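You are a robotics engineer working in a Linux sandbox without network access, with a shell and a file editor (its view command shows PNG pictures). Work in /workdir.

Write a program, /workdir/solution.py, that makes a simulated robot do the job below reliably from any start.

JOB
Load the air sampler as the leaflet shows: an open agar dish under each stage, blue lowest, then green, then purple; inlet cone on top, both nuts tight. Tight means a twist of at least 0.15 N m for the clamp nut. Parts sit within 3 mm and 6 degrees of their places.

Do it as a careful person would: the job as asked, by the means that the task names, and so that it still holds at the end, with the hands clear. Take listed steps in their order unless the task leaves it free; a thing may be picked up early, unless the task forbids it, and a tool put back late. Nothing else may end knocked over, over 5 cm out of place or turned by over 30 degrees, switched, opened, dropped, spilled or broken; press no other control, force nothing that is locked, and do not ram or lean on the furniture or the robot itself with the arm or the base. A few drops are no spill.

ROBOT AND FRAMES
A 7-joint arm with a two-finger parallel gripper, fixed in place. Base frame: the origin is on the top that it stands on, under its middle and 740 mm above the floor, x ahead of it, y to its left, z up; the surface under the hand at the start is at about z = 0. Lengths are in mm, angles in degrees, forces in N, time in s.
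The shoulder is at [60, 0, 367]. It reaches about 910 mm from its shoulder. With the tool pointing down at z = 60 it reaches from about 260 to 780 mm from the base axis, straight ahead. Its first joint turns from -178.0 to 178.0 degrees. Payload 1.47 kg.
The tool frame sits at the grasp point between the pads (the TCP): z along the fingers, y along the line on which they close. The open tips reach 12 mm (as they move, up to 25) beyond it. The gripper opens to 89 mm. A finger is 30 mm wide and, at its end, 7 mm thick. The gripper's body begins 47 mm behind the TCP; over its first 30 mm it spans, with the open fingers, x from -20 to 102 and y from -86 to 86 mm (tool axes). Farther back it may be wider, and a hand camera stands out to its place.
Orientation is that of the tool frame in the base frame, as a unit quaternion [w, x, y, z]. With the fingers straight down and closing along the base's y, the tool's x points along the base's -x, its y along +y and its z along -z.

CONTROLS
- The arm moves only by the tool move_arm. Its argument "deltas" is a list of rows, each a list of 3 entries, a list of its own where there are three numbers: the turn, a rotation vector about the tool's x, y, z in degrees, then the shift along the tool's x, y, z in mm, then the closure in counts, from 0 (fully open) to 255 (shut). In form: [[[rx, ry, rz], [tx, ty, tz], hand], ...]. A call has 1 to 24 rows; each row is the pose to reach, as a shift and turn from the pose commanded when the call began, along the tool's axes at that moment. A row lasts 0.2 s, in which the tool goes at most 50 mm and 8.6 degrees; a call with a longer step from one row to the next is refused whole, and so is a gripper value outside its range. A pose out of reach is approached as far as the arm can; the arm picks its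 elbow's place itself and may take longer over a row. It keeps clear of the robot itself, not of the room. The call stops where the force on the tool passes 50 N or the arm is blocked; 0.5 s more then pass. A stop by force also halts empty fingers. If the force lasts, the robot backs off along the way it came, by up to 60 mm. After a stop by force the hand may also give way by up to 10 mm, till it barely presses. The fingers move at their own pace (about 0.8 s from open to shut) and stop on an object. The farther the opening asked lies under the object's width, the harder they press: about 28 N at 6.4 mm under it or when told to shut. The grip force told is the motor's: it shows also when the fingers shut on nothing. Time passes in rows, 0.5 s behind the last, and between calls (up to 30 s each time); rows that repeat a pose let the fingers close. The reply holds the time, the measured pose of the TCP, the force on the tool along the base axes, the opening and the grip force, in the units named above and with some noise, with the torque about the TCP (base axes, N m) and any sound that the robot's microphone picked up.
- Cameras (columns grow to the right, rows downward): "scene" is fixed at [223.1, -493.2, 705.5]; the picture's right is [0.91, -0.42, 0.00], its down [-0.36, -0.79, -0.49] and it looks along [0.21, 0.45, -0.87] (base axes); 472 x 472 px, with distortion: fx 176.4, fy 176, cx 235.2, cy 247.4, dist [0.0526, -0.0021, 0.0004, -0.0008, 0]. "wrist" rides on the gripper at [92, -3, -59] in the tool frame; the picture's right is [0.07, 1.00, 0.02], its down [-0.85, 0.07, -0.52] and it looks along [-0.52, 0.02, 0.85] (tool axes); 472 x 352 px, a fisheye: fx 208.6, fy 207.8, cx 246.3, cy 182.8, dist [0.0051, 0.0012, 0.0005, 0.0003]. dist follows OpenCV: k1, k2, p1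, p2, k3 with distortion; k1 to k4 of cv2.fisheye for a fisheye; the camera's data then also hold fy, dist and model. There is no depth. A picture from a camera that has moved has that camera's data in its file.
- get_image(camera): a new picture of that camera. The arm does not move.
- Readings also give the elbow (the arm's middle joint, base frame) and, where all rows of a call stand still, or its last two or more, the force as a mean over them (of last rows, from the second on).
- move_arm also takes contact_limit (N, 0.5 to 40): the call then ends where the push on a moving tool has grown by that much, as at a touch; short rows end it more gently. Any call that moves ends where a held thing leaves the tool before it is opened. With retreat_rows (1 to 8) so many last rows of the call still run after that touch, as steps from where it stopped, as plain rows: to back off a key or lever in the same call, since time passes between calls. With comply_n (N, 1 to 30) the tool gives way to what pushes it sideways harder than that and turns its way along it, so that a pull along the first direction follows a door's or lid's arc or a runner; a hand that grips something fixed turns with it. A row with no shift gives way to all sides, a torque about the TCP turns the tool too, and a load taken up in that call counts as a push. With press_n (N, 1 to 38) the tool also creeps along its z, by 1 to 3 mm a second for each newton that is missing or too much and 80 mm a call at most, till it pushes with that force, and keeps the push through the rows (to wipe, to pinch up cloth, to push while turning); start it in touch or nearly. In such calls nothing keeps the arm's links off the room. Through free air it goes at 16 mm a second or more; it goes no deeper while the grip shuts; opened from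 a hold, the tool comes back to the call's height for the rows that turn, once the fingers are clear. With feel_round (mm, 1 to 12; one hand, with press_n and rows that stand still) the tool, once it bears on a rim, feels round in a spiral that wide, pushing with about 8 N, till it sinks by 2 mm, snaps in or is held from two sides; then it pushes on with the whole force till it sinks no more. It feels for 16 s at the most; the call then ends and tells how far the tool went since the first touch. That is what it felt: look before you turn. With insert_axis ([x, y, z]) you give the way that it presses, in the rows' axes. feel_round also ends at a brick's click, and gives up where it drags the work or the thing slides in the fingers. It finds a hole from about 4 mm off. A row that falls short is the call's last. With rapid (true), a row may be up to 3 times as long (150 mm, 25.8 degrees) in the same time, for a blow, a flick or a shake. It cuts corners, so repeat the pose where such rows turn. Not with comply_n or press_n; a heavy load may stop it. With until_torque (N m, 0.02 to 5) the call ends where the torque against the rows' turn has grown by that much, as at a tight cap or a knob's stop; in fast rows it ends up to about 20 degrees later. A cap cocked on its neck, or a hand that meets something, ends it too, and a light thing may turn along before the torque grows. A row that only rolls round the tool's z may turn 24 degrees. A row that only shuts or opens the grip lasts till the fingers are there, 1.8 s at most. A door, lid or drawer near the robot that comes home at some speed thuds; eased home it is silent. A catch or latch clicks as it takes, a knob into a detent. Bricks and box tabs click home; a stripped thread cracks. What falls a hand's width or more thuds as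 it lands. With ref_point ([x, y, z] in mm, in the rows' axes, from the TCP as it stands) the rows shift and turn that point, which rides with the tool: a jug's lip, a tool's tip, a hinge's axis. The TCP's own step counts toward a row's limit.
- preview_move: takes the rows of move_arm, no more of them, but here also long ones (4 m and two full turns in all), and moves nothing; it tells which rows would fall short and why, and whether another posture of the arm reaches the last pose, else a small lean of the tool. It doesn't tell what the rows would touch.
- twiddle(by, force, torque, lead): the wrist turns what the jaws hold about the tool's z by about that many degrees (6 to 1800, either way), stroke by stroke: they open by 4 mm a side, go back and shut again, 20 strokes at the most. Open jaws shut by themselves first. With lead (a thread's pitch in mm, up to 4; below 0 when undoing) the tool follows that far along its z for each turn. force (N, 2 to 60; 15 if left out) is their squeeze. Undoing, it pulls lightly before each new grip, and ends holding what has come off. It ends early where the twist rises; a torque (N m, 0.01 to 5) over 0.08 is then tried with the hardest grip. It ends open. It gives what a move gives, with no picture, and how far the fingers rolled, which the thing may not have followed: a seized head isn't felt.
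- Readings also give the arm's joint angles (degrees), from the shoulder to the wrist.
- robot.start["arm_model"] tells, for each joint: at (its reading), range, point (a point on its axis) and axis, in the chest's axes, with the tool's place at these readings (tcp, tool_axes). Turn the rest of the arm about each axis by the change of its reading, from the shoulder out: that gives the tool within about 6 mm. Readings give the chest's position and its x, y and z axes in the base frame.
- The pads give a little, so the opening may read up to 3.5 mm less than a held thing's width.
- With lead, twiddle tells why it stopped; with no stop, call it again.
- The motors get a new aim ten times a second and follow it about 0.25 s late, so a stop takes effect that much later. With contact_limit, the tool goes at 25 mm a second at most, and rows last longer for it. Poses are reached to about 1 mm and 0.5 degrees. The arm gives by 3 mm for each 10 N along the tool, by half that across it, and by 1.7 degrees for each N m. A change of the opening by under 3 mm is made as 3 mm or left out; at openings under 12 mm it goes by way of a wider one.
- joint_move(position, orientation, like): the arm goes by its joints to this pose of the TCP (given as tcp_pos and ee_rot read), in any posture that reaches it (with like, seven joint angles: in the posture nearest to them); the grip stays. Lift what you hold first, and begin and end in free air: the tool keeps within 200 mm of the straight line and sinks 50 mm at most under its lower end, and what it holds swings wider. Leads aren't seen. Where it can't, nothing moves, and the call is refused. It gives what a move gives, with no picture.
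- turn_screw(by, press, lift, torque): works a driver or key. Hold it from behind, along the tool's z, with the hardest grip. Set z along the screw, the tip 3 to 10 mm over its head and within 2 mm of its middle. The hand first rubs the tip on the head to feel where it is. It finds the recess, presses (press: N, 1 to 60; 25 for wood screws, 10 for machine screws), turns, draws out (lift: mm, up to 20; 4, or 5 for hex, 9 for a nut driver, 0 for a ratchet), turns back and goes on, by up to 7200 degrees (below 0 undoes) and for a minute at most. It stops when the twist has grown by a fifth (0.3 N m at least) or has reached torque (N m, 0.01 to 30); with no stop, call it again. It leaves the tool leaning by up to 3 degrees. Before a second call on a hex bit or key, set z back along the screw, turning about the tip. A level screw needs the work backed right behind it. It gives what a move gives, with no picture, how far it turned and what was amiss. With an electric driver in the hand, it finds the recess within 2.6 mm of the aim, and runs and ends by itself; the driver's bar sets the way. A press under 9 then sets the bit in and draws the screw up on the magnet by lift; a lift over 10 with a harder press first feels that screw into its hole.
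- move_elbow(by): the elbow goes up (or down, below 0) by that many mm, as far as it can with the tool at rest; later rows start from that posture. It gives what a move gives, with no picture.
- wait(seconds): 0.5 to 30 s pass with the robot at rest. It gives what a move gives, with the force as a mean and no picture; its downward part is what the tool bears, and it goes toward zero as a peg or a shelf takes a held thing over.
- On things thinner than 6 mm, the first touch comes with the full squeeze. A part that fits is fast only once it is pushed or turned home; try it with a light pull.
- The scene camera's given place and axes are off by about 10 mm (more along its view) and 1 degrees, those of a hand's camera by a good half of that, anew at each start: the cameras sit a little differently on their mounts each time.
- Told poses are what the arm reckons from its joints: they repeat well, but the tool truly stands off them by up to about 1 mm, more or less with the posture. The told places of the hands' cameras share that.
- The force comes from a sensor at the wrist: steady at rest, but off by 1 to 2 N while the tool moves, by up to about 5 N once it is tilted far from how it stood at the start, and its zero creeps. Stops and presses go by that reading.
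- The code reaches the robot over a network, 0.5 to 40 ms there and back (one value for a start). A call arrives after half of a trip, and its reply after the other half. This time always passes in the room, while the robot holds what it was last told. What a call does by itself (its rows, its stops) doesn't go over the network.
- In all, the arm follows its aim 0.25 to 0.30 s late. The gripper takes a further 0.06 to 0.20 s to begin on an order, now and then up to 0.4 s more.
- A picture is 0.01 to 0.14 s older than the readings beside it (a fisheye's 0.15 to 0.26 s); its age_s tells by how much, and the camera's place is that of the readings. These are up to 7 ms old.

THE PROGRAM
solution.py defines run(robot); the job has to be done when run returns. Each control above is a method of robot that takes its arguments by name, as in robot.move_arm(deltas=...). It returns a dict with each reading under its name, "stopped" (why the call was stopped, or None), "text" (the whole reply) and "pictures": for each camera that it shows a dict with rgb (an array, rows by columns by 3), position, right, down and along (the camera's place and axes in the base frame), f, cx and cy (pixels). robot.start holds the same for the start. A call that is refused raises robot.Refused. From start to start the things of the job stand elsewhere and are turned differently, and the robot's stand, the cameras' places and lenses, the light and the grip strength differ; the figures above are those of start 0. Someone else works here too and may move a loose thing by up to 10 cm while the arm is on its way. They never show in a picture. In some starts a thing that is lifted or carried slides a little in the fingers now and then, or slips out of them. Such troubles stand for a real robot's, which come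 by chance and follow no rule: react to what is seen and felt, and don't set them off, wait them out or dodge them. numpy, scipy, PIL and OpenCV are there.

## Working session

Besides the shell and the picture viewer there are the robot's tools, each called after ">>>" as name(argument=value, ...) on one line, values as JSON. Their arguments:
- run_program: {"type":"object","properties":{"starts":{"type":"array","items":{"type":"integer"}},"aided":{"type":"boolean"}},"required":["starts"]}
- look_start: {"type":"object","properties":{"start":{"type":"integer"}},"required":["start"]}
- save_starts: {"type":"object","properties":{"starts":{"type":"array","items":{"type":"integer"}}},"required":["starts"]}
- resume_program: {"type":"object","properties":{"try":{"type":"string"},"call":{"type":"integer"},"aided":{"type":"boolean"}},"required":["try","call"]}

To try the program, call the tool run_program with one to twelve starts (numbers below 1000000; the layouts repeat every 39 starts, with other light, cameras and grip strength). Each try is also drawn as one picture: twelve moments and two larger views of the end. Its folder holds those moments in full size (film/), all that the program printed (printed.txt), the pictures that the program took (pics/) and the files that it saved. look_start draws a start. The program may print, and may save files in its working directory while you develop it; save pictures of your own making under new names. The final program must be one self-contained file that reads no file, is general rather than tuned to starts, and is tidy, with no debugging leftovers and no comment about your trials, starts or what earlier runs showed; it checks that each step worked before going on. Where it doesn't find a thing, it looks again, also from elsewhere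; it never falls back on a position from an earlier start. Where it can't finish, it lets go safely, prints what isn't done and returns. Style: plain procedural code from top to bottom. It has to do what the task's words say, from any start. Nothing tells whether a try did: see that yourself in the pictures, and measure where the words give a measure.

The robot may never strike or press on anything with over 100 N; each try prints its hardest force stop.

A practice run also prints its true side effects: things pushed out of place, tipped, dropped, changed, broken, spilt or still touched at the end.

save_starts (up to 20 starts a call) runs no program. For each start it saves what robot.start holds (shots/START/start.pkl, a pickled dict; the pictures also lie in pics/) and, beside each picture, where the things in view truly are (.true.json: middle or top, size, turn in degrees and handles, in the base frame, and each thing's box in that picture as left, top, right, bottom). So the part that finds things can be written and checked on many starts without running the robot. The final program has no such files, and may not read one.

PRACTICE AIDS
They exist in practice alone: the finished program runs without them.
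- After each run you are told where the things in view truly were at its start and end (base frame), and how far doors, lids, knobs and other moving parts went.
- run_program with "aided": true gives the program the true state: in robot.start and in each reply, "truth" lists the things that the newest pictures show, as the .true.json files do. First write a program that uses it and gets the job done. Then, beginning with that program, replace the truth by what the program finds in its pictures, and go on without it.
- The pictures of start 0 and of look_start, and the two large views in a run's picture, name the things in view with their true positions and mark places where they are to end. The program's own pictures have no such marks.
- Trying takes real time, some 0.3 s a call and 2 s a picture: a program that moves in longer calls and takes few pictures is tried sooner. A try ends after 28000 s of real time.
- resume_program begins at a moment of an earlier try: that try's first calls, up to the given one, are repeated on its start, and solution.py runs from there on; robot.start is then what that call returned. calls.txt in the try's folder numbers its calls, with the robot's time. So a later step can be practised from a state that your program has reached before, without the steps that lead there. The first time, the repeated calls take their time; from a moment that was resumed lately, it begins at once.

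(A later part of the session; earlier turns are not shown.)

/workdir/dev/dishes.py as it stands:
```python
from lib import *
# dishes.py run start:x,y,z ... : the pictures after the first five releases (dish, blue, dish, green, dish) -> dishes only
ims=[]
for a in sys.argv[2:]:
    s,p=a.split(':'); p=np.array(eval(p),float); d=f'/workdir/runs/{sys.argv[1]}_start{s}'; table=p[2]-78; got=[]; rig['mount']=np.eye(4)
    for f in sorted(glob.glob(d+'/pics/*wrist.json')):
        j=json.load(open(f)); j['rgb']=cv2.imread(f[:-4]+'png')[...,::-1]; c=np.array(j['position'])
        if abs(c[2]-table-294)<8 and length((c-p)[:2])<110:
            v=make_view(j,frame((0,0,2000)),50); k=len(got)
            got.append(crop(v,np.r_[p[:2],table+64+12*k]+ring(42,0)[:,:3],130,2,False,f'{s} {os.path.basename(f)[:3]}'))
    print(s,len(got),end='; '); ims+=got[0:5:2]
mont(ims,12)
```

>>> run_program(starts=[3018,3021,3024,3027,3030,3033,3036,3039,3042,3045,3048,3051])

```text
start 3018: the program ran to its end; ended at 1023 s after 487 calls; force stops 0; side effects: none; picture: runs/051_start3018/film.png
truly, at the start (base frame, mm): blood agar dish middle [227.0, 144.0, 6.0], turned 115.0 degrees; fine sieve stage middle [186.0, -105.0, 11.0], turned 131.0 degrees; blood agar dish middle [354.0, 417.0, 6.0], turned -149.0 degrees; medium sieve stage middle [311.0, -363.0, 11.0], turned -30.0 degrees; blood agar dish middle [128.0, 303.0, 6.0], turned -177.0 degrees; coarse sieve stage middle [388.0, -199.0, 11.0], turned 111.0 degrees; inlet cone middle [485.0, -352.0, 24.0], turned -123.0 degrees; clamp nut middle [291.0, 319.0, 8.0], turned 107.0 degrees; clamp nut middle [304.0, 205.0, 8.0], turned 101.0 degrees; leaflet middle [590.0, 77.0, 132.0], turned -84.0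 degrees; sampler pump middle [354.0, 2.0, 77.0], turned -88.0 degrees
truly, at the end (base frame, mm): fine sieve stage middle [354.0, 3.0, 73.0], turned -88.0 degrees; medium sieve stage middle [353.0, 2.0, 97.0], turned -89.0 degrees; coarse sieve stage middle [354.0, 2.0, 121.0], turned 91.0 degrees; inlet cone middle [353.0, 2.0, 158.0], turned -89.0 degrees; clamp nut middle [354.0, -48.0, 151.0], turned -127.0 degrees; clamp nut middle [352.0, 52.0, 152.0], turned 109.0 degrees; sampler pump middle [353.0, 2.0, 77.0], turned -89.0 degrees; leaflet middle [590.0, 77.0, 132.0], turned -84.0 degrees
A stage has slipped from the fingers.

start 3021: the program ran to its end; ended at 985 s after 449 calls; force stops 0; side effects: none; picture: runs/051_start3021/film.png
truly, at the start (base frame, mm): blood agar dish middle [430.0, 335.0, 6.0], turned 67.0 degrees; fine sieve stage middle [461.0, 10.0, 11.0], turned 81.0 degrees; blood agar dish middle [305.0, 546.0, 6.0], turned -105.0 degrees; medium sieve stage middle [358.0, 53.0, 11.0], turned 139.0 degrees; blood agar dish middle [154.0, 667.0, 6.0], turned -57.0 degrees; coarse sieve stage middle [239.0, -160.0, 11.0], turned -137.0 degrees; inlet cone middle [387.0, -113.0, 24.0], turned -87.0 degrees; clamp nut middle [500.0, 601.0, 8.0], turned 171.0 degrees; clamp nut middle [320.0, 472.0, 8.0], turned -37.0 degrees; sampler pump middle [363.0, 218.0, 78.0], turned -125.0 degrees; leaflet middle [632.0, 228.0, 132.0], turned -84.0 degrees
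truly, at the end (base frame, mm): fine sieve stage middle [362.0, 218.0, 73.0], turned 56.0 degrees; medium sieve stage middle [363.0, 218.0, 97.0], turned -124.0 degrees; coarse sieve stage middle [363.0, 219.0, 121.0], turned -124.0 degrees; inlet cone middle [362.0, 217.0, 158.0], turned -125.0 degrees; clamp nut middle [334.0, 177.0, 152.0], turned 76.0 degrees; clamp nut middle [391.0, 259.0, 152.0], turned -83.0 degrees; sampler pump middle [363.0, 218.0, 78.0], turned -124.0 degrees; leaflet middle [632.0, 228.0, 132.0], turned -84.0 degrees

start 3024: the program ran to its end; ended at 1024 s after 448 calls; force stops 0; side effects: none; picture: runs/051_start3024/film.png
truly, at the start (base frame, mm): blood agar dish middle [452.0, 135.0, -1.0], turned -34.0 degrees; fine sieve stage middle [166.0, -120.0, 4.0], turned -67.0 degrees; blood agar dish middle [268.0, 420.0, -1.0], turned 39.0 degrees; medium sieve stage middle [139.0, -375.0, 4.0], turned -163.0 degrees; blood agar dish middle [291.0, 496.0, -1.0], turned -100.0 degrees; coarse sieve stage middle [354.0, -190.0, 4.0], turned -142.0 degrees; inlet cone middle [268.0, -343.0, 17.0], turned 141.0 degrees; clamp nut middle [435.0, 479.0, 1.0], turned -137.0 degrees; clamp nut middle [236.0, 155.0, 1.0], turned -12.0 degrees; leaflet middle [604.0, 70.0, 125.0], turned -90.0 degrees; sampler pump middle [332.0, 42.0, 71.0], turned -55.0 degrees
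truly, at the end (base frame, mm): fine sieve stage middle [332.0, 42.0, 66.0], turned -55.0 degrees; medium sieve stage middle [333.0, 42.0, 90.0], turned -56.0 degrees; coarse sieve stage middle [332.0, 42.0, 114.0], turned 125.0 degrees; inlet cone middle [333.0, 43.0, 151.0], turned 124.0 degrees; clamp nut middle [360.0, 1.0, 145.0], turned 42.0 degrees; clamp nut middle [304.0, 83.0, 145.0], turned -107.0 degrees; sampler pump middle [332.0, 42.0, 71.0], turned -56.0 degrees; leaflet middle [604.0, 70.0, 125.0], turned -90.0 degrees

start 3027: the program ran to its end; ended at 992 s after 440 calls; force stops 0; side effects: none; picture: runs/051_start3027/film.png
truly, at the start (base frame, mm): blood agar dish middle [283.0, 190.0, 5.0], turned 65.0 degrees; fine sieve stage middle [185.0, -321.0, 10.0], turned 84.0 degrees; blood agar dish middle [262.0, 350.0, 5.0], turned 1.0 degrees; medium sieve stage middle [190.0, -125.0, 10.0], turned -153.0 degrees; blood agar dish middle [360.0, 252.0, 5.0], turned 133.0 degrees; coarse sieve stage middle [432.0, -126.0, 10.0], turned 109.0 degrees; inlet cone middle [494.0, -277.0, 23.0], turned 4.0 degrees; clamp nut middle [441.0, 105.0, 7.0], turned 99.0 degrees; clamp nut middle [127.0, 290.0, 7.0], turned 93.0 degrees; sampler pump middle [352.0, 10.0, 76.0], turned -76.0 degrees
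truly, at the end (base frame, mm): fine sieve stage middle [352.0, 10.0, 72.0], turned 104.0 degrees; medium sieve stage middle [351.0, 10.0, 96.0], turned 103.0 degrees; coarse sieve stage middle [352.0, 11.0, 120.0], turned 103.0 degrees; inlet cone middle [352.0, 11.0, 157.0], turned 103.0 degrees; clamp nut middle [340.0, 59.0, 151.0], turned 30.0 degrees; clamp nut middle [363.0, -38.0, 150.0], turned -129.0 degrees; sampler pump middle [352.0, 10.0, 76.0], turned -77.0 degrees; leaflet middle [654.0, 56.0, 131.0], turned -77.0 degrees

start 3030: the program ran to its end; ended at 1034 s after 494 calls; force stops 0; side effects: none; picture: runs/051_start3030/film.png
truly, at the start (base frame, mm): blood agar dish middle [697.0, 153.0, -2.0], turned -90.0 degrees; fine sieve stage middle [80.0, -224.0, 3.0], turned -120.0 degrees; blood agar dish middle [599.0, 301.0, -2.0], turned 40.0 degrees; medium sieve stage middle [262.0, -95.0, 3.0], turned -38.0 degrees; blood agar dish middle [542.0, 112.0, -2.0], turned -63.0 degrees; coarse sieve stage middle [380.0, -259.0, 3.0], turned -61.0 degrees; inlet cone middle [352.0, -384.0, 16.0], turned 130.0 degrees; clamp nut middle [507.0, 255.0, 0.0], turned -69.0 degrees; clamp nut middle [379.0, 135.0, 0.0], turned 174.0 degrees; sampler pump middle [429.0, -76.0, 70.0], turned -121.0 degrees
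truly, at the end (base frame, mm): fine sieve stage middle [429.0, -76.0, 65.0], turned 59.0 degrees; medium sieve stage middle [429.0, -76.0, 89.0], turned -121.0 degrees; coarse sieve stage middle [428.0, -75.0, 113.0], turned 59.0 degrees; inlet cone middle [428.0, -76.0, 150.0], turned -121.0 degrees; clamp nut middle [403.0, -118.0, 144.0], turned -138.0 degrees; clamp nut middle [454.0, -33.0, 144.0], turned 175.0 degrees; sampler pump middle [428.0, -76.0, 70.0], turned -121.0 degrees; leaflet middle [677.0, -192.0, 124.0], turned -131.0 degrees
A stage has slipped from the fingers.

start 3033: the program ran to its end; ended at 1135 s after 544 calls; force stops 0; side effects: none; picture: runs/051_start3033/film.png
truly, at the start (base frame, mm): blood agar dish middle [392.0, 460.0, 1.0], turned -150.0 degrees; fine sieve stage middle [185.0, -118.0, 6.0], turned -132.0 degrees; blood agar dish middle [395.0, 578.0, 1.0], turned -99.0 degrees; medium sieve stage middle [329.0, 25.0, 6.0], turned 70.0 degrees; blood agar dish middle [303.0, 488.0, 1.0], turned 82.0 degrees; coarse sieve stage middle [107.0, 207.0, 6.0], turned -139.0 degrees; inlet cone middle [339.0, -183.0, 19.0], turned -60.0 degrees; clamp nut middle [318.0, 583.0, 3.0], turned 103.0 degrees; clamp nut middle [216.0, 382.0, 3.0], turned 99.0 degrees; sampler pump middle [344.0, 301.0, 72.0], turned -97.0 degrees; leaflet middle [627.0, 251.0, 127.0], turned -90.0 degrees
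truly, at the end (base frame, mm): fine sieve stage middle [343.0, 301.0, 68.0], turned -97.0 degrees; medium sieve stage middle [344.0, 301.0, 92.0], turned 83.0 degrees; coarse sieve stage middle [343.0, 301.0, 116.0], turned -97.0 degrees; inlet cone middle [343.0, 300.0, 153.0], turned 83.0 degrees; clamp nut middle [337.0, 251.0, 146.0], turned 9.0 degrees; clamp nut middle [350.0, 350.0, 146.0], turned 51.0 degrees; sampler pump middle [343.0, 301.0, 72.0], turned -97.0 degrees; leaflet middle [627.0, 251.0, 127.0], turned -90.0 degrees
A stage has slipped from the fingers.
A cone has slipped from the fingers.

start 3036: the program ran to its end; ended at 966 s after 429 calls; force stops 0; side effects: none; picture: runs/051_start3036/film.png
truly, at the start (base frame, mm): blood agar dish middle [308.0, 20.0, 2.0], turned -23.0 degrees; fine sieve stage middle [-123.0, -234.0, 7.0], turned 94.0 degrees; blood agar dish middle [394.0, -245.0, 2.0], turned -140.0 degrees; medium sieve stage middle [218.0, -362.0, 7.0], turned 163.0 degrees; blood agar dish middle [486.0, -22.0, 2.0], turned 42.0 degrees; coarse sieve stage middle [166.0, -226.0, 7.0], turned -157.0 degrees; inlet cone middle [82.0, -502.0, 20.0], turned 78.0 degrees; clamp nut middle [425.0, 11.0, 4.0], turned -103.0 degrees; clamp nut middle [601.0, 211.0, 4.0], turned 99.0 degrees; sampler pump middle [327.0, -150.0, 74.0], turned -148.0 degrees; leaflet middle [522.0, -369.0, 128.0], turned -132.0 degrees
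truly, at the end (base frame, mm): fine sieve stage middle [327.0, -149.0, 69.0], turned -148.0 degrees; medium sieve stage middle [328.0, -149.0, 93.0], turned -148.0 degrees; coarse sieve stage middle [327.0, -149.0, 117.0], turned 32.0 degrees; inlet cone middle [326.0, -149.0, 154.0], turned -148.0 degrees; clamp nut middle [369.0, -123.0, 148.0], turned -113.0 degrees; clamp nut middle [285.0, -176.0, 148.0], turned -2.0 degrees; sampler pump middle [327.0, -149.0, 74.0], turned -148.0 degrees; leaflet middle [522.0, -369.0, 128.0], turned -132.0 degrees

start 3039: the program ran to its end; ended at 1000 s after 451 calls; force stops 0; side effects: none; picture: runs/051_start3039/film.png
truly, at the start (base frame, mm): blood agar dish middle [273.0, 381.0, 4.0], turned -175.0 degrees; fine sieve stage middle [263.0, -175.0, 10.0], turned -108.0 degrees; blood agar dish middle [468.0, 208.0, 4.0], turned 132.0 degrees; medium sieve stage middle [337.0, -47.0, 10.0], turned -31.0 degrees; blood agar dish middle [385.0, 289.0, 4.0], turned 130.0 degrees; coarse sieve stage middle [210.0, 43.0, 10.0], turned -103.0 degrees; inlet cone middle [449.0, -212.0, 23.0], turned -126.0 degrees; clamp nut middle [390.0, 363.0, 6.0], turned 40.0 degrees; clamp nut middle [447.0, 410.0, 6.0], turned 112.0 degrees; sampler pump middle [352.0, 134.0, 76.0], turned -92.0 degrees; leaflet middle [640.0, 180.0, 130.0], turned -96.0 degrees
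truly, at the end (base frame, mm): fine sieve stage middle [351.0, 135.0, 72.0], turned 88.0 degrees; medium sieve stage middle [352.0, 135.0, 96.0], turned 88.0 degrees; coarse sieve stage middle [352.0, 134.0, 120.0], turned -93.0 degrees; inlet cone middle [352.0, 134.0, 156.0], turned -93.0 degrees; clamp nut middle [354.0, 184.0, 150.0], turned 60.0 degrees; clamp nut middle [350.0, 84.0, 150.0], turned 40.0 degrees; sampler pump middle [352.0, 134.0, 76.0], turned -92.0 degrees; leaflet middle [640.0, 180.0, 130.0], turned -96.0 degrees

start 3042: the program ran to its end; ended at 1110 s after 552 calls; force stops 0; side effects: none; picture: runs/051_start3042/film.png
truly, at the start (base frame, mm): blood agar dish middle [466.0, 207.0, -2.0], turned -144.0 degrees; fine sieve stage middle [153.0, -168.0, 4.0], turned 15.0 degrees; blood agar dish middle [268.0, 570.0, -2.0], turned -140.0 degrees; medium sieve stage middle [325.0, -6.0, 4.0], turned 134.0 degrees; blood agar dish middle [384.0, 365.0, -2.0], turned -75.0 degrees; coarse sieve stage middle [467.0, 19.0, 4.0], turned 33.0 degrees; inlet cone middle [319.0, -217.0, 17.0], turned 111.0 degrees; clamp nut middle [461.0, 508.0, 0.0], turned 85.0 degrees; clamp nut middle [229.0, 350.0, 0.0], turned -16.0 degrees; sampler pump middle [352.0, 216.0, 70.0], turned -108.0 degrees; leaflet middle [614.0, 259.0, 125.0], turned -82.0 degrees
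truly, at the end (base frame, mm): fine sieve stage middle [352.0, 216.0, 66.0], turned 72.0 degrees; medium sieve stage middle [352.0, 216.0, 90.0], turned -108.0 degrees; coarse sieve stage middle [351.0, 216.0, 114.0], turned 72.0 degrees; inlet cone middle [352.0, 215.0, 151.0], turned -108.0 degrees; clamp nut middle [336.0, 168.0, 144.0], turned 3.0 degrees; clamp nut middle [367.0, 263.0, 144.0], turned -34.0 degrees; sampler pump middle [352.0, 216.0, 70.0], turned -108.0 degrees; leaflet middle [614.0, 259.0, 125.0], turned -82.0 degrees
A dish has slipped from the fingers.

start 3045: the program ran to its end; ended at 952 s after 425 calls; force stops 0; side effects: none; picture: runs/051_start3045/film.png
truly, at the start (base frame, mm): blood agar dish middle [663.0, 96.0, 3.0], turned 17.0 degrees; fine sieve stage middle [367.0, -227.0, 8.0], turned -12.0 degrees; blood agar dish middle [422.0, 263.0, 3.0], turned 171.0 degrees; medium sieve stage middle [303.0, -110.0, 8.0], turned -163.0 degrees; blood agar dish middle [707.0, 309.0, 3.0], turned 61.0 degrees; coarse sieve stage middle [480.0, -126.0, 8.0], turned 73.0 degrees; inlet cone middle [292.0, -352.0, 21.0], turned 126.0 degrees; clamp nut middle [634.0, 269.0, 5.0], turned -80.0 degrees; clamp nut middle [369.0, 147.0, 5.0], turned -163.0 degrees
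truly, at the end (base frame, mm): fine sieve stage middle [432.0, 30.0, 70.0], turned 44.0 degrees; medium sieve stage middle [432.0, 30.0, 94.0], turned -135.0 degrees; coarse sieve stage middle [431.0, 30.0, 118.0], turned 44.0 degrees; inlet cone middle [430.0, 29.0, 155.0], turned -136.0 degrees; clamp nut middle [396.0, -6.0, 149.0], turned -169.0 degrees; clamp nut middle [467.0, 65.0, 149.0], turned -170.0 degrees; sampler pump middle [431.0, 29.0, 75.0], turned -135.0 degrees; leaflet middle [656.0, -188.0, 129.0], turned -129.0 degrees

start 3048: the program ran to its end; ended at 1009 s after 461 calls; force stops 0; side effects: none; picture: runs/051_start3048/film.png
truly, at the start (base frame, mm): blood agar dish middle [283.0, 171.0, 6.0], turned -145.0 degrees; fine sieve stage middle [356.0, -211.0, 12.0], turned -51.0 degrees; blood agar dish middle [400.0, 215.0, 6.0], turned -20.0 degrees; medium sieve stage middle [592.0, -22.0, 12.0], turned -66.0 degrees; blood agar dish middle [523.0, 72.0, 6.0], turned 56.0 degrees; coarse sieve stage middle [472.0, -155.0, 12.0], turned -19.0 degrees; inlet cone middle [586.0, -224.0, 25.0], turned -107.0 degrees; clamp nut middle [141.0, 37.0, 8.0], turned 160.0 degrees; clamp nut middle [326.0, 384.0, 8.0], turned 88.0 degrees; sampler pump middle [371.0, 59.0, 78.0], turned -40.0 degrees; leaflet middle [655.0, 190.0, 132.0], turned -52.0 degrees
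truly, at the end (base frame, mm): fine sieve stage middle [372.0, 59.0, 74.0], turned -40.0 degrees; medium sieve stage middle [372.0, 59.0, 97.0], turned -40.0 degrees; coarse sieve stage middle [372.0, 59.0, 121.0], turned -40.0 degrees; inlet cone middle [372.0, 58.0, 158.0], turned -39.0 degrees; clamp nut middle [333.0, 90.0, 152.0], turned 159.0 degrees; clamp nut middle [410.0, 27.0, 152.0], turned -77.0 degrees; sampler pump middle [371.0, 59.0, 78.0], turned -40.0 degrees; leaflet middle [655.0, 190.0, 132.0], turned -52.0 degrees

start 3051: the program ran to its end; ended at 992 s after 455 calls; force stops 0; side effects: none; picture: runs/051_start3051/film.png
truly, at the start (base frame, mm): blood agar dish middle [505.0, 190.0, 6.0], turned 168.0 degrees; fine sieve stage middle [351.0, -276.0, 12.0], turned -136.0 degrees; blood agar dish middle [683.0, 33.0, 6.0], turned 53.0 degrees; medium sieve stage middle [492.0, 22.0, 12.0], turned 14.0 degrees; blood agar dish middle [750.0, -68.0, 6.0], turned -75.0 degrees; coarse sieve stage middle [-45.0, -212.0, 12.0], turned 83.0 degrees; inlet cone middle [220.0, -286.0, 25.0], turned 27.0 degrees; clamp nut middle [471.0, -226.0, 8.0], turned 50.0 degrees; clamp nut middle [663.0, 136.0, 8.0], turned 14.0 degrees; sampler pump middle [369.0, -135.0, 78.0], turned -145.0 degrees
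truly, at the end (base frame, mm): fine sieve stage middle [370.0, -135.0, 74.0], turned 35.0 degrees; medium sieve stage middle [369.0, -134.0, 98.0], turned 36.0 degrees; coarse sieve stage middle [369.0, -134.0, 122.0], turned -145.0 degrees; inlet cone middle [369.0, -134.0, 158.0], turned 35.0 degrees; clamp nut middle [410.0, -106.0, 152.0], turned 81.0 degrees; clamp nut middle [328.0, -163.0, 152.0], turned -65.0 degrees; sampler pump middle [369.0, -135.0, 78.0], turned -145.0 degrees; leaflet middle [622.0, -319.0, 132.0], turned -141.0 degrees
```

```bash
cd /workdir/dev && python3 dishes.py 051 3018:353,2,77 3021:363,218,78 3024:332,42,71 3027:352,10,76 3030:428,-76,70 3033:343,301,72 3036:327,-149,74 3039:352,134,76 3042:352,216,70 3045:431,29,75 3048:371,59,78 3051:369,-135,78
```

```text
3018 12; 3021 11; 3024 14; 3027 13; 3030 13; 3033 11; 3036 12; 3039 13; 3042 13; 3045 13; 3048 15; 3051 13; 
```

View /workdir/dev/v.png

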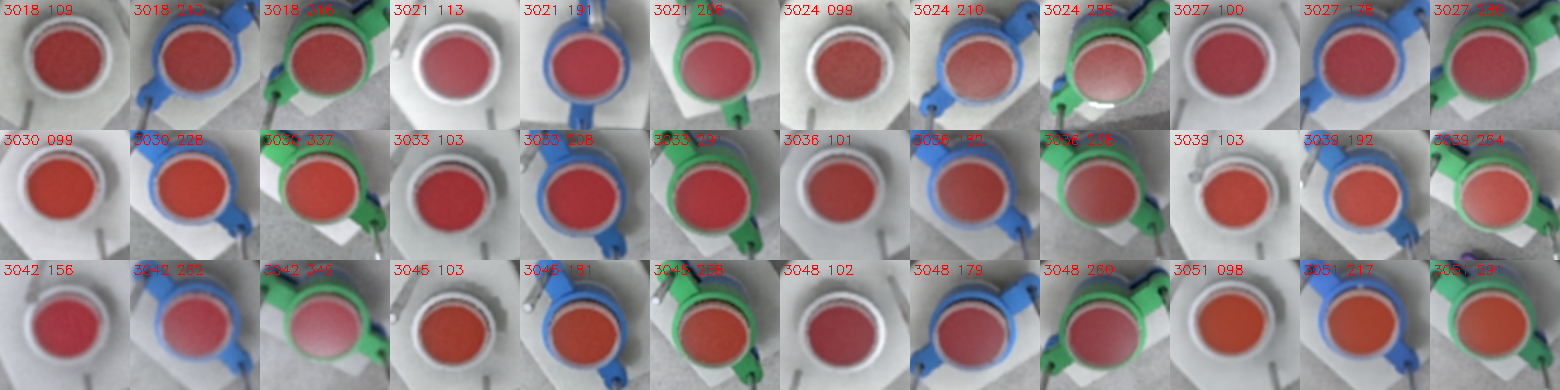

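>>> run_program(starts=[4033,4036,4039,4042,4045,4048,4051,4054,4057,4060,4063,4066])

```text
start 4033: the program ran to its end; ended at 1014 s after 445 calls; force stops 0; side effects: none; picture: runs/052_start4033/film.png
truly, at the start (base frame, mm): blood agar dish middle [405.0, 204.0, 0.0], turned -13.0 degrees; fine sieve stage middle [243.0, -186.0, 6.0], turned 71.0 degrees; blood agar dish middle [457.0, 528.0, 0.0], turned 81.0 degrees; medium sieve stage middle [277.0, -396.0, 6.0], turned -143.0 degrees; blood agar dish middle [309.0, 313.0, 0.0], turned -89.0 degrees; coarse sieve stage middle [508.0, -170.0, 6.0], turned 91.0 degrees; inlet cone middle [376.0, -241.0, 19.0], turned -77.0 degrees; clamp nut middle [235.0, 268.0, 2.0], turned -78.0 degrees; clamp nut middle [188.0, 344.0, 2.0], turned 176.0 degrees; sampler pump middle [375.0, 24.0, 72.0], turned -55.0 degrees; leaflet middle [592.0, 172.0, 127.0], turned -78.0 degrees
truly, at the end (base frame, mm): fine sieve stage middle [374.0, 23.0, 68.0], turned 125.0 degrees; medium sieve stage middle [374.0, 24.0, 92.0], turned -55.0 degrees; coarse sieve stage middle [374.0, 24.0, 116.0], turned 125.0 degrees; inlet cone middle [374.0, 24.0, 153.0], turned -56.0 degrees; clamp nut middle [346.0, 65.0, 146.0], turned 173.0 degrees; clamp nut middle [403.0, -17.0, 146.0], turned -19.0 degrees; sampler pump middle [374.0, 24.0, 72.0], turned -55.0 degrees; leaflet middle [592.0, 172.0, 127.0], turned -78.0 degrees
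A dish has slipped from the fingers.

start 4036: the program ran to its end; ended at 996 s after 431 calls; force stops 0; side effects: none; picture: runs/052_start4036/film.png
truly, at the start (base frame, mm): blood agar dish middle [114.0, 253.0, -1.0], turned 107.0 degrees; fine sieve stage middle [465.0, -384.0, 4.0], turned -143.0 degrees; blood agar dish middle [311.0, 402.0, -1.0], turned 156.0 degrees; medium sieve stage middle [555.0, -80.0, 4.0], turned -99.0 degrees; blood agar dish middle [268.0, 293.0, -1.0], turned 32.0 degrees; coarse sieve stage middle [325.0, -137.0, 4.0], turned -31.0 degrees; inlet cone middle [642.0, -193.0, 17.0], turned -141.0 degrees; clamp nut middle [183.0, 328.0, 1.0], turned -62.0 degrees; clamp nut middle [260.0, 155.0, 1.0], turned -94.0 degrees; leaflet middle [563.0, 238.0, 125.0], turned -51.0 degrees; sampler pump middle [427.0, 80.0, 71.0], turned -73.0 degrees
truly, at the end (base frame, mm): fine sieve stage middle [427.0, 81.0, 66.0], turned 108.0 degrees; medium sieve stage middle [426.0, 80.0, 90.0], turned 107.0 degrees; coarse sieve stage middle [428.0, 81.0, 114.0], turned -73.0 degrees; inlet cone middle [427.0, 81.0, 151.0], turned -73.0 degrees; clamp nut middle [442.0, 33.0, 145.0], turned 87.0 degrees; clamp nut middle [412.0, 128.0, 145.0], turned 148.0 degrees; sampler pump middle [427.0, 81.0, 71.0], turned -72.0 degrees; leaflet middle [563.0, 238.0, 125.0], turned -51.0 degrees

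start 4039: the program ran to its end; ended at 976 s after 437 calls; force stops 0; side effects: none; picture: runs/052_start4039/film.png
truly, at the start (base frame, mm): blood agar dish middle [199.0, 281.0, 1.0], turned 102.0 degrees; fine sieve stage middle [142.0, -405.0, 6.0], turned -162.0 degrees; blood agar dish middle [452.0, 278.0, 1.0], turned -33.0 degrees; medium sieve stage middle [419.0, -64.0, 6.0], turned -92.0 degrees; blood agar dish middle [440.0, 128.0, 1.0], turned -57.0 degrees; coarse sieve stage middle [239.0, -262.0, 6.0], turned 64.0 degrees; inlet cone middle [351.0, -392.0, 19.0], turned 49.0 degrees; clamp nut middle [319.0, 218.0, 3.0], turned -116.0 degrees; clamp nut middle [326.0, 120.0, 3.0], turned 135.0 degrees; leaflet middle [613.0, -69.0, 127.0], turned -97.0 degrees; sampler pump middle [308.0, -51.0, 73.0], turned -97.0 degrees
truly, at the end (base frame, mm): fine sieve stage middle [308.0, -51.0, 68.0], turned -97.0 degrees; medium sieve stage middle [307.0, -51.0, 92.0], turned 83.0 degrees; coarse sieve stage middle [309.0, -51.0, 116.0], turned -97.0 degrees; inlet cone middle [308.0, -51.0, 153.0], turned 84.0 degrees; clamp nut middle [302.0, -100.0, 147.0], turned 36.0 degrees; clamp nut middle [314.0, -1.0, 147.0], turned 178.0 degrees; sampler pump middle [308.0, -51.0, 73.0], turned -97.0 degrees; leaflet middle [613.0, -69.0, 127.0], turned -97.0 degrees

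start 4042: the program ran to its end; ended at 1036 s after 464 calls; force stops 0; side effects: none; picture: runs/052_start4042/film.png
truly, at the start (base frame, mm): blood agar dish middle [388.0, 493.0, -3.0], turned -84.0 degrees; fine sieve stage middle [438.0, -131.0, 3.0], turned -2.0 degrees; blood agar dish middle [284.0, 469.0, -3.0], turned 4.0 degrees; medium sieve stage middle [189.0, -71.0, 3.0], turned -68.0 degrees; blood agar dish middle [216.0, 325.0, -3.0], turned 52.0 degrees; coarse sieve stage middle [254.0, -349.0, 3.0], turned -121.0 degrees; inlet cone middle [408.0, -306.0, 16.0], turned 77.0 degrees; clamp nut middle [431.0, 348.0, -1.0], turned 122.0 degrees; clamp nut middle [430.0, 32.0, -1.0], turned 97.0 degrees; leaflet middle [623.0, 27.0, 123.0], turned -84.0 degrees; sampler pump middle [329.0, 49.0, 69.0], turned -81.0 degrees
truly, at the end (base frame, mm): fine sieve stage middle [329.0, 49.0, 65.0], turned -82.0 degrees; medium sieve stage middle [328.0, 50.0, 89.0], turned 98.0 degrees; coarse sieve stage middle [329.0, 49.0, 113.0], turned -82.0 degrees; inlet cone middle [330.0, 49.0, 150.0], turned 99.0 degrees; clamp nut middle [336.0, 0.0, 143.0], turned -55.0 degrees; clamp nut middle [322.0, 99.0, 143.0], turned 139.0 degrees; sampler pump middle [329.0, 49.0, 69.0], turned -82.0 degrees; leaflet middle [623.0, 27.0, 123.0], turned -84.0 degrees

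start 4045: the program ran to its end; ended at 1135 s after 558 calls; force stops 0; side effects: none; picture: runs/052_start4045/film.png
truly, at the start (base frame, mm): blood agar dish middle [375.0, 429.0, 0.0], turned 98.0 degrees; fine sieve stage middle [367.0, -150.0, 5.0], turned 101.0 degrees; blood agar dish middle [111.0, 357.0, 0.0], turned 82.0 degrees; medium sieve stage middle [401.0, 2.0, 5.0], turned -10.0 degrees; blood agar dish middle [343.0, 301.0, 0.0], turned -104.0 degrees; coarse sieve stage middle [220.0, 29.0, 5.0], turned -90.0 degrees; inlet cone middle [603.0, -86.0, 18.0], turned 113.0 degrees; clamp nut middle [153.0, 293.0, 2.0], turned -11.0 degrees; clamp nut middle [39.0, 311.0, 2.0], turned -69.0 degrees; sampler pump middle [355.0, 166.0, 71.0], turned -74.0 degrees; leaflet middle [562.0, 354.0, 126.0], turned -81.0 degrees
truly, at the end (base frame, mm): fine sieve stage middle [356.0, 166.0, 67.0], turned -73.0 degrees; medium sieve stage middle [356.0, 166.0, 91.0], turned -74.0 degrees; coarse sieve stage middle [356.0, 166.0, 115.0], turned 107.0 degrees; inlet cone middle [356.0, 165.0, 152.0], turned 107.0 degrees; clamp nut middle [341.0, 214.0, 145.0], turned -12.0 degrees; clamp nut middle [369.0, 118.0, 145.0], turned 72.0 degrees; sampler pump middle [355.0, 166.0, 71.0], turned -73.0 degrees; leaflet middle [562.0, 354.0, 126.0], turned -81.0 degrees
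A nut has slipped from the fingers.

start 4048: the program ran to its end; ended at 1058 s after 496 calls; force stops 0; side effects: none; picture: runs/052_start4048/film.png
truly, at the start (base frame, mm): blood agar dish middle [531.0, 490.0, 2.0], turned 58.0 degrees; fine sieve stage middle [450.0, -24.0, 8.0], turned -72.0 degrees; blood agar dish middle [207.0, 435.0, 2.0], turned -163.0 degrees; medium sieve stage middle [414.0, -144.0, 8.0], turned -42.0 degrees; blood agar dish middle [490.0, 262.0, 2.0], turned 82.0 degrees; coarse sieve stage middle [96.0, -326.0, 8.0], turned -50.0 degrees; inlet cone middle [473.0, -294.0, 21.0], turned -132.0 degrees; clamp nut middle [169.0, 90.0, 4.0], turned 155.0 degrees; clamp nut middle [367.0, 301.0, 4.0], turned -84.0 degrees; leaflet middle [645.0, 8.0, 128.0], turned -94.0 degrees; sampler pump middle [357.0, 124.0, 74.0], turned -102.0 degrees
truly, at the end (base frame, mm): fine sieve stage middle [358.0, 123.0, 70.0], turned 79.0 degrees; medium sieve stage middle [357.0, 124.0, 94.0], turned 79.0 degrees; coarse sieve stage middle [357.0, 124.0, 118.0], turned 80.0 degrees; inlet cone middle [358.0, 123.0, 155.0], turned -101.0 degrees; clamp nut middle [347.0, 74.0, 148.0], turned 99.0 degrees; clamp nut middle [367.0, 173.0, 148.0], turned -71.0 degrees; sampler pump middle [357.0, 123.0, 74.0], turned -101.0 degrees; leaflet middle [645.0, 8.0, 128.0], turned -94.0 degrees

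start 4051: the program ran to its end; ended at 968 s after 428 calls; force stops 0; side effects: none; picture: runs/052_start4051/film.png
truly, at the start (base frame, mm): blood agar dish middle [305.0, 282.0, -2.0], turned 150.0 degrees; fine sieve stage middle [473.0, 47.0, 3.0], turned -95.0 degrees; blood agar dish middle [163.0, 328.0, -2.0], turned 177.0 degrees; medium sieve stage middle [173.0, -246.0, 3.0], turned -77.0 degrees; blood agar dish middle [418.0, 232.0, -2.0], turned -125.0 degrees; coarse sieve stage middle [358.0, -117.0, 3.0], turned 81.0 degrees; inlet cone middle [391.0, -329.0, 16.0], turned 74.0 degrees; clamp nut middle [430.0, 374.0, 0.0], turned -138.0 degrees; clamp nut middle [219.0, 142.0, 0.0], turned 57.0 degrees; leaflet middle [622.0, 45.0, 124.0], turned -80.0 degrees; sampler pump middle [348.0, 62.0, 69.0], turned -78.0 degrees
truly, at the end (base frame, mm): fine sieve stage middle [347.0, 62.0, 65.0], turned -77.0 degrees; medium sieve stage middle [348.0, 63.0, 89.0], turned 102.0 degrees; coarse sieve stage middle [347.0, 62.0, 113.0], turned 102.0 degrees; inlet cone middle [348.0, 62.0, 150.0], turned 103.0 degrees; clamp nut middle [359.0, 13.0, 143.0], turned 34.0 degrees; clamp nut middle [337.0, 111.0, 144.0], turned 118.0 degrees; sampler pump middle [348.0, 62.0, 69.0], turned -77.0 degrees; leaflet middle [622.0, 45.0, 124.0], turned -80.0 degrees

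start 4054: the program ran to its end; ended at 942 s after 420 calls; force stops 0; side effects: none; picture: runs/052_start4054/film.png
truly, at the start (base frame, mm): blood agar dish middle [427.0, 294.0, 0.0], turned 29.0 degrees; fine sieve stage middle [305.0, -369.0, 5.0], turned -55.0 degrees; blood agar dish middle [604.0, 69.0, 0.0], turned -8.0 degrees; medium sieve stage middle [190.0, -229.0, 5.0], turned 61.0 degrees; blood agar dish middle [390.0, 101.0, 0.0], turned -44.0 degrees; coarse sieve stage middle [-10.0, -246.0, 5.0], turned -151.0 degrees; inlet cone middle [87.0, -375.0, 18.0], turned -73.0 degrees; clamp nut middle [544.0, 171.0, 2.0], turned 138.0 degrees; clamp nut middle [759.0, 123.0, 2.0], turned -12.0 degrees; leaflet middle [589.0, -260.0, 126.0], turned -133.0 degrees; sampler pump middle [420.0, -69.0, 72.0], turned -159.0 degrees
truly, at the end (base frame, mm): fine sieve stage middle [420.0, -69.0, 67.0], turned 21.0 degrees; medium sieve stage middle [420.0, -68.0, 91.0], turned -159.0 degrees; coarse sieve stage middle [420.0, -68.0, 115.0], turned 21.0 degrees; inlet cone middle [420.0, -69.0, 152.0], turned 21.0 degrees; clamp nut middle [466.0, -50.0, 146.0], turned 99.0 degrees; clamp nut middle [373.0, -87.0, 146.0], turned -106.0 degrees; sampler pump middle [420.0, -68.0, 72.0], turned -159.0 degrees; leaflet middle [589.0, -260.0, 126.0], turned -133.0 degrees

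start 4057: the program ran to its end; ended at 982 s after 439 calls; force stops 0; side effects: none; picture: runs/052_start4057/film.png
truly, at the start (base frame, mm): blood agar dish middle [300.0, 347.0, -3.0], turned 119.0 degrees; fine sieve stage middle [394.0, -23.0, 2.0], turned -62.0 degrees; blood agar dish middle [85.0, 550.0, -3.0], turned 132.0 degrees; medium sieve stage middle [191.0, -289.0, 2.0], turned -118.0 degrees; blood agar dish middle [238.0, 423.0, -3.0], turned 70.0 degrees; coarse sieve stage middle [174.0, -5.0, 2.0], turned -59.0 degrees; inlet cone middle [373.0, -223.0, 15.0], turned -71.0 degrees; clamp nut middle [231.0, 548.0, -1.0], turned -67.0 degrees; clamp nut middle [331.0, 535.0, -1.0], turned -22.0 degrees; leaflet middle [504.0, 211.0, 123.0], turned -73.0 degrees; sampler pump middle [306.0, 169.0, 69.0], turned -73.0 degrees
truly, at the end (base frame, mm): fine sieve stage middle [306.0, 169.0, 64.0], turned 107.0 degrees; medium sieve stage middle [306.0, 170.0, 88.0], turned 107.0 degrees; coarse sieve stage middle [306.0, 169.0, 112.0], turned 107.0 degrees; inlet cone middle [307.0, 169.0, 149.0], turned -73.0 degrees; clamp nut middle [321.0, 121.0, 143.0], turned -151.0 degrees; clamp nut middle [291.0, 217.0, 143.0], turned 11.0 degrees; sampler pump middle [306.0, 169.0, 69.0], turned -73.0 degrees; leaflet middle [504.0, 211.0, 123.0], turned -73.0 degrees

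start 4060: the program ran to its end; ended at 1095 s after 504 calls; force stops 0; side effects: none; picture: runs/052_start4060/film.png
truly, at the start (base frame, mm): blood agar dish middle [277.0, 204.0, 1.0], turned 134.0 degrees; fine sieve stage middle [452.0, -138.0, 6.0], turned 35.0 degrees; blood agar dish middle [360.0, 300.0, 1.0], turned -153.0 degrees; medium sieve stage middle [205.0, -244.0, 6.0], turned 179.0 degrees; blood agar dish middle [240.0, 504.0, 1.0], turned -172.0 degrees; coarse sieve stage middle [218.0, -43.0, 6.0], turned 118.0 degrees; inlet cone middle [463.0, -329.0, 19.0], turned -31.0 degrees; clamp nut middle [109.0, 319.0, 3.0], turned -169.0 degrees; clamp nut middle [390.0, 224.0, 3.0], turned 150.0 degrees; leaflet middle [608.0, 191.0, 127.0], turned -83.0 degrees; sampler pump middle [355.0, 41.0, 72.0], turned -70.0 degrees
truly, at the end (base frame, mm): fine sieve stage middle [355.0, 41.0, 68.0], turned -70.0 degrees; medium sieve stage middle [356.0, 41.0, 92.0], turned 110.0 degrees; coarse sieve stage middle [356.0, 41.0, 116.0], turned 110.0 degrees; inlet cone middle [356.0, 41.0, 153.0], turned -70.0 degrees; clamp nut middle [372.0, -6.0, 146.0], turned -26.0 degrees; clamp nut middle [338.0, 88.0, 147.0], turned 59.0 degrees; sampler pump middle [355.0, 41.0, 72.0], turned -70.0 degrees; leaflet middle [608.0, 191.0, 127.0], turned -83.0 degrees
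A stage has slipped from the fingers.

start 4063: the program ran to its end; ended at 976 s after 441 calls; force stops 0; side effects: none; picture: runs/052_start4063/film.png
truly, at the start (base frame, mm): blood agar dish middle [774.0, 31.0, 4.0], turned 94.0 degrees; fine sieve stage middle [110.0, -223.0, 10.0], turned 149.0 degrees; blood agar dish middle [708.0, 294.0, 4.0], turned -30.0 degrees; medium sieve stage middle [367.0, -188.0, 10.0], turned 15.0 degrees; blood agar dish middle [611.0, 172.0, 4.0], turned -88.0 degrees; coarse sieve stage middle [316.0, 20.0, 10.0], turned -161.0 degrees; inlet cone middle [248.0, -377.0, 23.0], turned -123.0 degrees; clamp nut middle [642.0, -34.0, 6.0], turned 93.0 degrees; clamp nut middle [557.0, 256.0, 6.0], turned -71.0 degrees; leaflet middle [648.0, -283.0, 130.0], turned -136.0 degrees; sampler pump middle [537.0, -6.0, 76.0], turned -124.0 degrees
truly, at the end (base frame, mm): fine sieve stage middle [537.0, -6.0, 72.0], turned -124.0 degrees; medium sieve stage middle [537.0, -6.0, 96.0], turned 56.0 degrees; coarse sieve stage middle [537.0, -6.0, 120.0], turned -124.0 degrees; inlet cone middle [537.0, -7.0, 156.0], turned 56.0 degrees; clamp nut middle [565.0, 35.0, 150.0], turned 140.0 degrees; clamp nut middle [509.0, -48.0, 150.0], turned -155.0 degrees; sampler pump middle [537.0, -6.0, 76.0], turned -124.0 degrees; leaflet middle [648.0, -283.0, 130.0], turned -136.0 degrees

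start 4066: the program ran to its end; ended at 963 s after 440 calls; force stops 0; side effects: none; picture: runs/052_start4066/film.png
truly, at the start (base frame, mm): blood agar dish middle [554.0, -421.0, -2.0], turned -59.0 degrees; fine sieve stage middle [-40.0, -235.0, 4.0], turned 147.0 degrees; blood agar dish middle [681.0, -289.0, -2.0], turned 72.0 degrees; medium sieve stage middle [241.0, -80.0, 4.0], turned 19.0 degrees; blood agar dish middle [284.0, -438.0, -2.0], turned -54.0 degrees; coarse sieve stage middle [120.0, -315.0, 4.0], turned -128.0 degrees; inlet cone middle [61.0, -538.0, 17.0], turned 85.0 degrees; clamp nut middle [479.0, -246.0, 0.0], turned -3.0 degrees; clamp nut middle [331.0, -403.0, 0.0], turned -162.0 degrees; sampler pump middle [328.0, -312.0, 70.0], turned -179.0 degrees; leaflet middle [404.0, -622.0, 125.0], turned -179.0 degrees
truly, at the end (base frame, mm): fine sieve stage middle [328.0, -312.0, 66.0], turned -179.0 degrees; medium sieve stage middle [328.0, -312.0, 90.0], turned 0.0 degrees; coarse sieve stage middle [328.0, -311.0, 114.0], turned 1.0 degrees; inlet cone middle [327.0, -311.0, 151.0], turned -180.0 degrees; clamp nut middle [278.0, -312.0, 144.0], turned -80.0 degrees; clamp nut middle [378.0, -311.0, 144.0], turned -139.0 degrees; sampler pump middle [328.0, -311.0, 70.0], turned -179.0 degrees; leaflet middle [404.0, -622.0, 125.0], turned -179.0 degrees
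```

```bash
cd /workdir/dev && python3 dishes.py 052 4033:374,24,72 4036:427,81,71 4039:308,-51,73 4042:329,49,69 4045:355,166,71 4048:357,123,74 4051:348,62,69 4054:420,-68,72 4057:306,169,69 4060:355,41,72 4063:537,-6,76 4066:328,-311,70 && cp v.png /tmp/a.png && sed 's/,130,2,/,260,2,/; s/mont(ims,12)/mont(ims,3)/' dishes.py > dishes2.py && python3 dishes2.py 051 3042:352,216,70 && cp v.png /tmp/b.png && python3 dishes2.py 052 4033:374,24,72 && python3 -c "
import cv2,numpy as np
a,b,c=[cv2.imread(f) for f in('/tmp/a.png','/tmp/b.png','v.png')]; cv2.imwrite('v.png',np.vstack([a,np.hstack([b,c])]))"
```

```text
4033 15; 4036 11; 4039 11; 4042 12; 4045 7; 4048 13; 4051 11; 4054 13; 4057 13; 4060 16; 4063 12; 4066 11; 3042 13; 4033 15; 
```

View /workdir/dev/v.png

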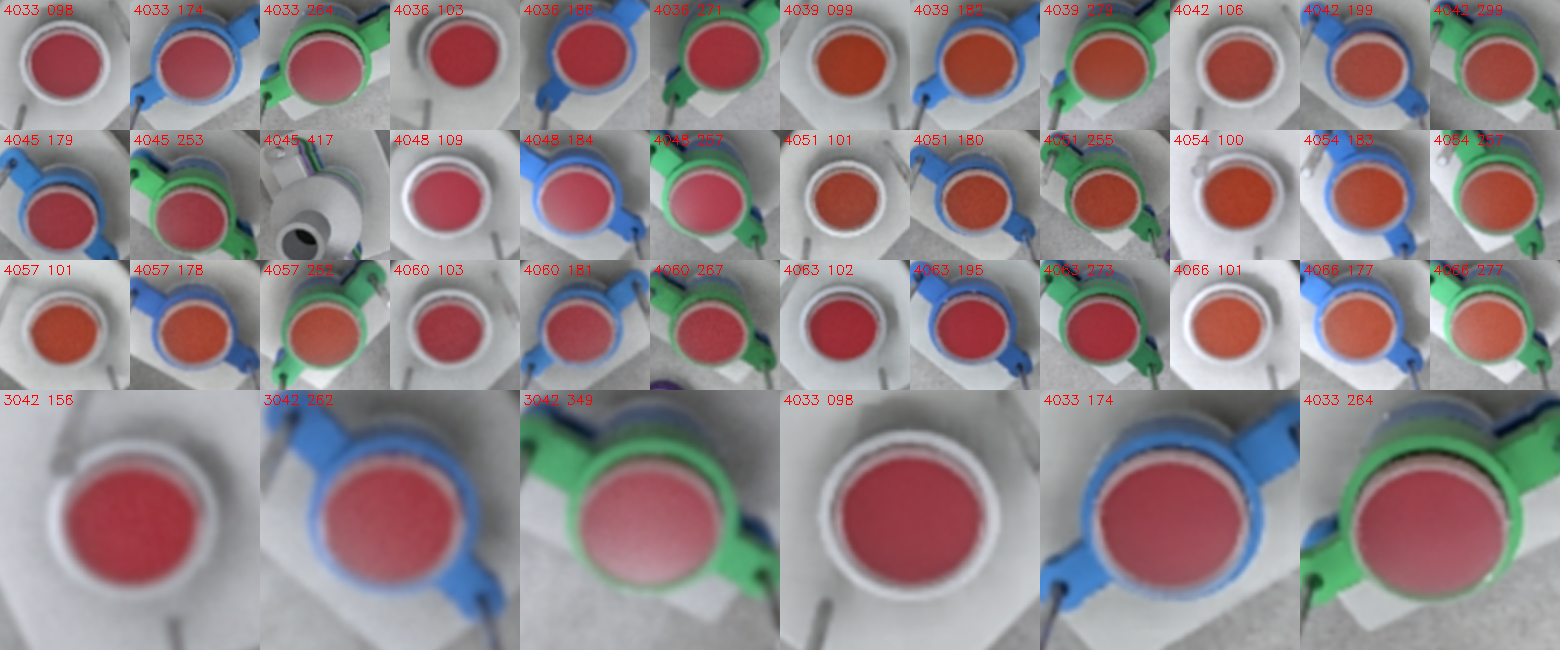

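>>> run_program(starts=[5003,5004,5005])

```text
start 5003: the program ran to its end; ended at 1201 s after 599 calls; force stops 0; side effects: none; picture: runs/053_start5003/film.png
truly, at the start (base frame, mm): blood agar dish middle [502.0, 33.0, 0.0], turned 35.0 degrees; fine sieve stage middle [177.0, -125.0, 5.0], turned -89.0 degrees; blood agar dish middle [463.0, 307.0, 0.0], turned -74.0 degrees; medium sieve stage middle [231.0, 96.0, 5.0], turned 56.0 degrees; blood agar dish middle [419.0, 594.0, 0.0], turned 63.0 degrees; coarse sieve stage middle [430.0, -105.0, 5.0], turned -92.0 degrees; inlet cone middle [223.0, -238.0, 18.0], turned 62.0 degrees; clamp nut middle [514.0, 169.0, 2.0], turned -159.0 degrees; clamp nut middle [192.0, 422.0, 2.0], turned 103.0 degrees; sampler pump middle [410.0, 161.0, 72.0], turned -77.0 degrees
truly, at the end (base frame, mm): fine sieve stage middle [410.0, 161.0, 67.0], turned 104.0 degrees; medium sieve stage middle [411.0, 162.0, 91.0], turned 103.0 degrees; coarse sieve stage middle [411.0, 161.0, 115.0], turned 104.0 degrees; inlet cone middle [409.0, 161.0, 152.0], turned 103.0 degrees; clamp nut middle [399.0, 210.0, 146.0], turned -125.0 degrees; clamp nut middle [422.0, 113.0, 146.0], turned -108.0 degrees; sampler pump middle [410.0, 161.0, 72.0], turned -77.0 degrees; leaflet middle [658.0, -18.0, 126.0], turned -103.0 degrees
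A dish has slipped from the fingers.
A stage has slipped from the fingers.

start 5004: the program ran to its end; ended at 1245 s after 603 calls; force stops 0; side effects: none; picture: runs/053_start5004/film.png
truly, at the start (base frame, mm): blood agar dish middle [373.0, 221.0, 3.0], turned -113.0 degrees; fine sieve stage middle [159.0, -225.0, 8.0], turned -117.0 degrees; blood agar dish middle [72.0, 297.0, 3.0], turned 78.0 degrees; medium sieve stage middle [396.0, 117.0, 8.0], turned -66.0 degrees; blood agar dish middle [252.0, 458.0, 3.0], turned -42.0 degrees; coarse sieve stage middle [314.0, -317.0, 8.0], turned -10.0 degrees; inlet cone middle [318.0, -140.0, 21.0], turned 58.0 degrees; clamp nut middle [154.0, 153.0, 5.0], turned 131.0 degrees; clamp nut middle [300.0, 403.0, 5.0], turned -39.0 degrees; sampler pump middle [280.0, 9.0, 74.0], turned -74.0 degrees; leaflet middle [555.0, 36.0, 129.0], turned -90.0 degrees
truly, at the end (base frame, mm): fine sieve stage middle [280.0, 10.0, 70.0], turned -74.0 degrees; medium sieve stage middle [279.0, 10.0, 94.0], turned -74.0 degrees; coarse sieve stage middle [280.0, 9.0, 118.0], turned -74.0 degrees; inlet cone middle [279.0, 10.0, 155.0], turned 106.0 degrees; clamp nut middle [266.0, 58.0, 148.0], turned 169.0 degrees; clamp nut middle [293.0, -38.0, 148.0], turned 131.0 degrees; sampler pump middle [279.0, 10.0, 74.0], turned -74.0 degrees; leaflet middle [555.0, 36.0, 129.0], turned -90.0 degrees
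A dish has slipped from the fingers.

start 5005: the program ran to its end; ended at 971 s after 423 calls; force stops 0; side effects: none; picture: runs/053_start5005/film.png
truly, at the start (base frame, mm): blood agar dish middle [539.0, 25.0, 4.0], turned 84.0 degrees; fine sieve stage middle [395.0, -3.0, 10.0], turned -131.0 degrees; blood agar dish middle [764.0, 96.0, 4.0], turned -65.0 degrees; medium sieve stage middle [184.0, -232.0, 10.0], turned -110.0 degrees; blood agar dish middle [619.0, -15.0, 4.0], turned 174.0 degrees; coarse sieve stage middle [368.0, -209.0, 10.0], turned -166.0 degrees; inlet cone middle [157.0, -399.0, 23.0], turned 144.0 degrees; clamp nut middle [585.0, 160.0, 6.0], turned 10.0 degrees; clamp nut middle [671.0, 67.0, 6.0], turned -172.0 degrees; sampler pump middle [525.0, -150.0, 76.0], turned -153.0 degrees
truly, at the end (base frame, mm): fine sieve stage middle [525.0, -150.0, 72.0], turned -153.0 degrees; medium sieve stage middle [525.0, -150.0, 96.0], turned 27.0 degrees; coarse sieve stage middle [525.0, -150.0, 120.0], turned 28.0 degrees; inlet cone middle [525.0, -150.0, 157.0], turned -153.0 degrees; clamp nut middle [480.0, -172.0, 150.0], turned -78.0 degrees; clamp nut middle [569.0, -126.0, 150.0], turned 173.0 degrees; sampler pump middle [524.0, -149.0, 76.0], turned -153.0 degrees; leaflet middle [604.0, -328.0, 131.0], turned -162.0 degrees
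```

```bash
cd /workdir/dev && sed 's/,130,2,/,200,2,/; s/mont(ims,12)/mont(ims,3)/; s/-294)<8/-294)<11/' dishes.py > dishes2.py && python3 dishes2.py 052 4045:355,166,71 && cp v.png /tmp/a.png && python3 dishes2.py 053 5003:410,161,72 5004:279,10,74 5005:524,-149,76 && python3 -c "
import cv2,numpy as np
a=np.vstack([cv2.imread(f) for f in('/tmp/a.png','v.png')]); cv2.imwrite('v.png',np.hstack([a[:400],a[400:]]))"; cd ..; echo; cmp solution.py runs/053_start5005/solution.py && echo same; cat runs/05[123]_*/printed.txt | sort | uniq -c; grep -l slipped runs/05[123]_*/printed.txt | wc -l; grep -n -E "^(import|from) |print\(" solution.py
```

```text
4045 12; 5003 17; 5004 18; 5005 14; 
same
      1 A cone has slipped from the fingers.
      4 A dish has slipped from the fingers.
      1 A nut has slipped from the fingers.
      5 A stage has slipped from the fingers.
9
6:import re
7:from itertools import product
9:import cv2
10:import numpy as np
11:from scipy.sparse.csgraph import shortest_path
12:from scipy.spatial.transform import Rotation
458:            print(f"A {shape(thing)} has slipped from the fingers.")
1523:            print("The robot refused a move:", refusal)
1525:        print("Not done:", "; ".join(rig["to do"]))
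```

View /workdir/dev/v.png

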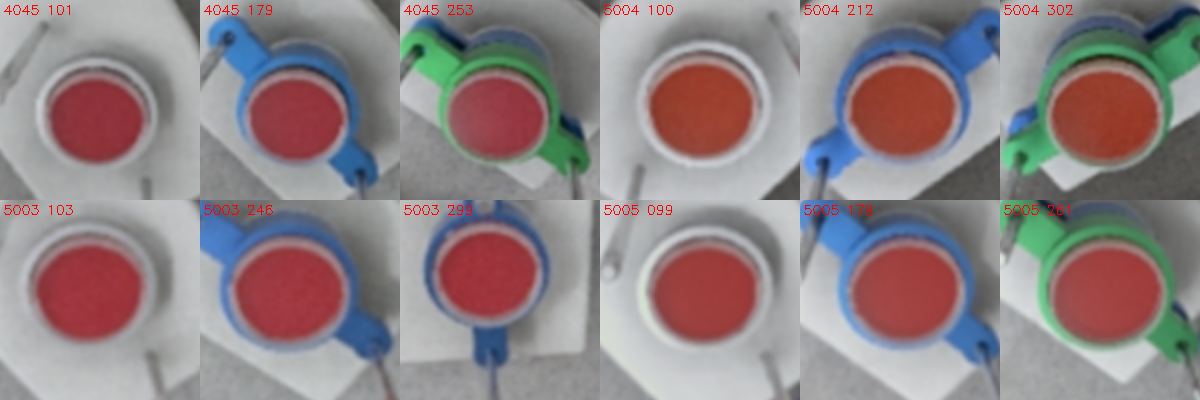

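```bash
cd /workdir/dev && sed -i 's/got\[0:5:2\]/got[5:12]/; s/mont(ims,3)/mont(ims,7)/; s/64+12\*k/115/' dishes2.py && python3 dishes2.py 053 5003:410,161,72
```

```text
5003 17; 
```

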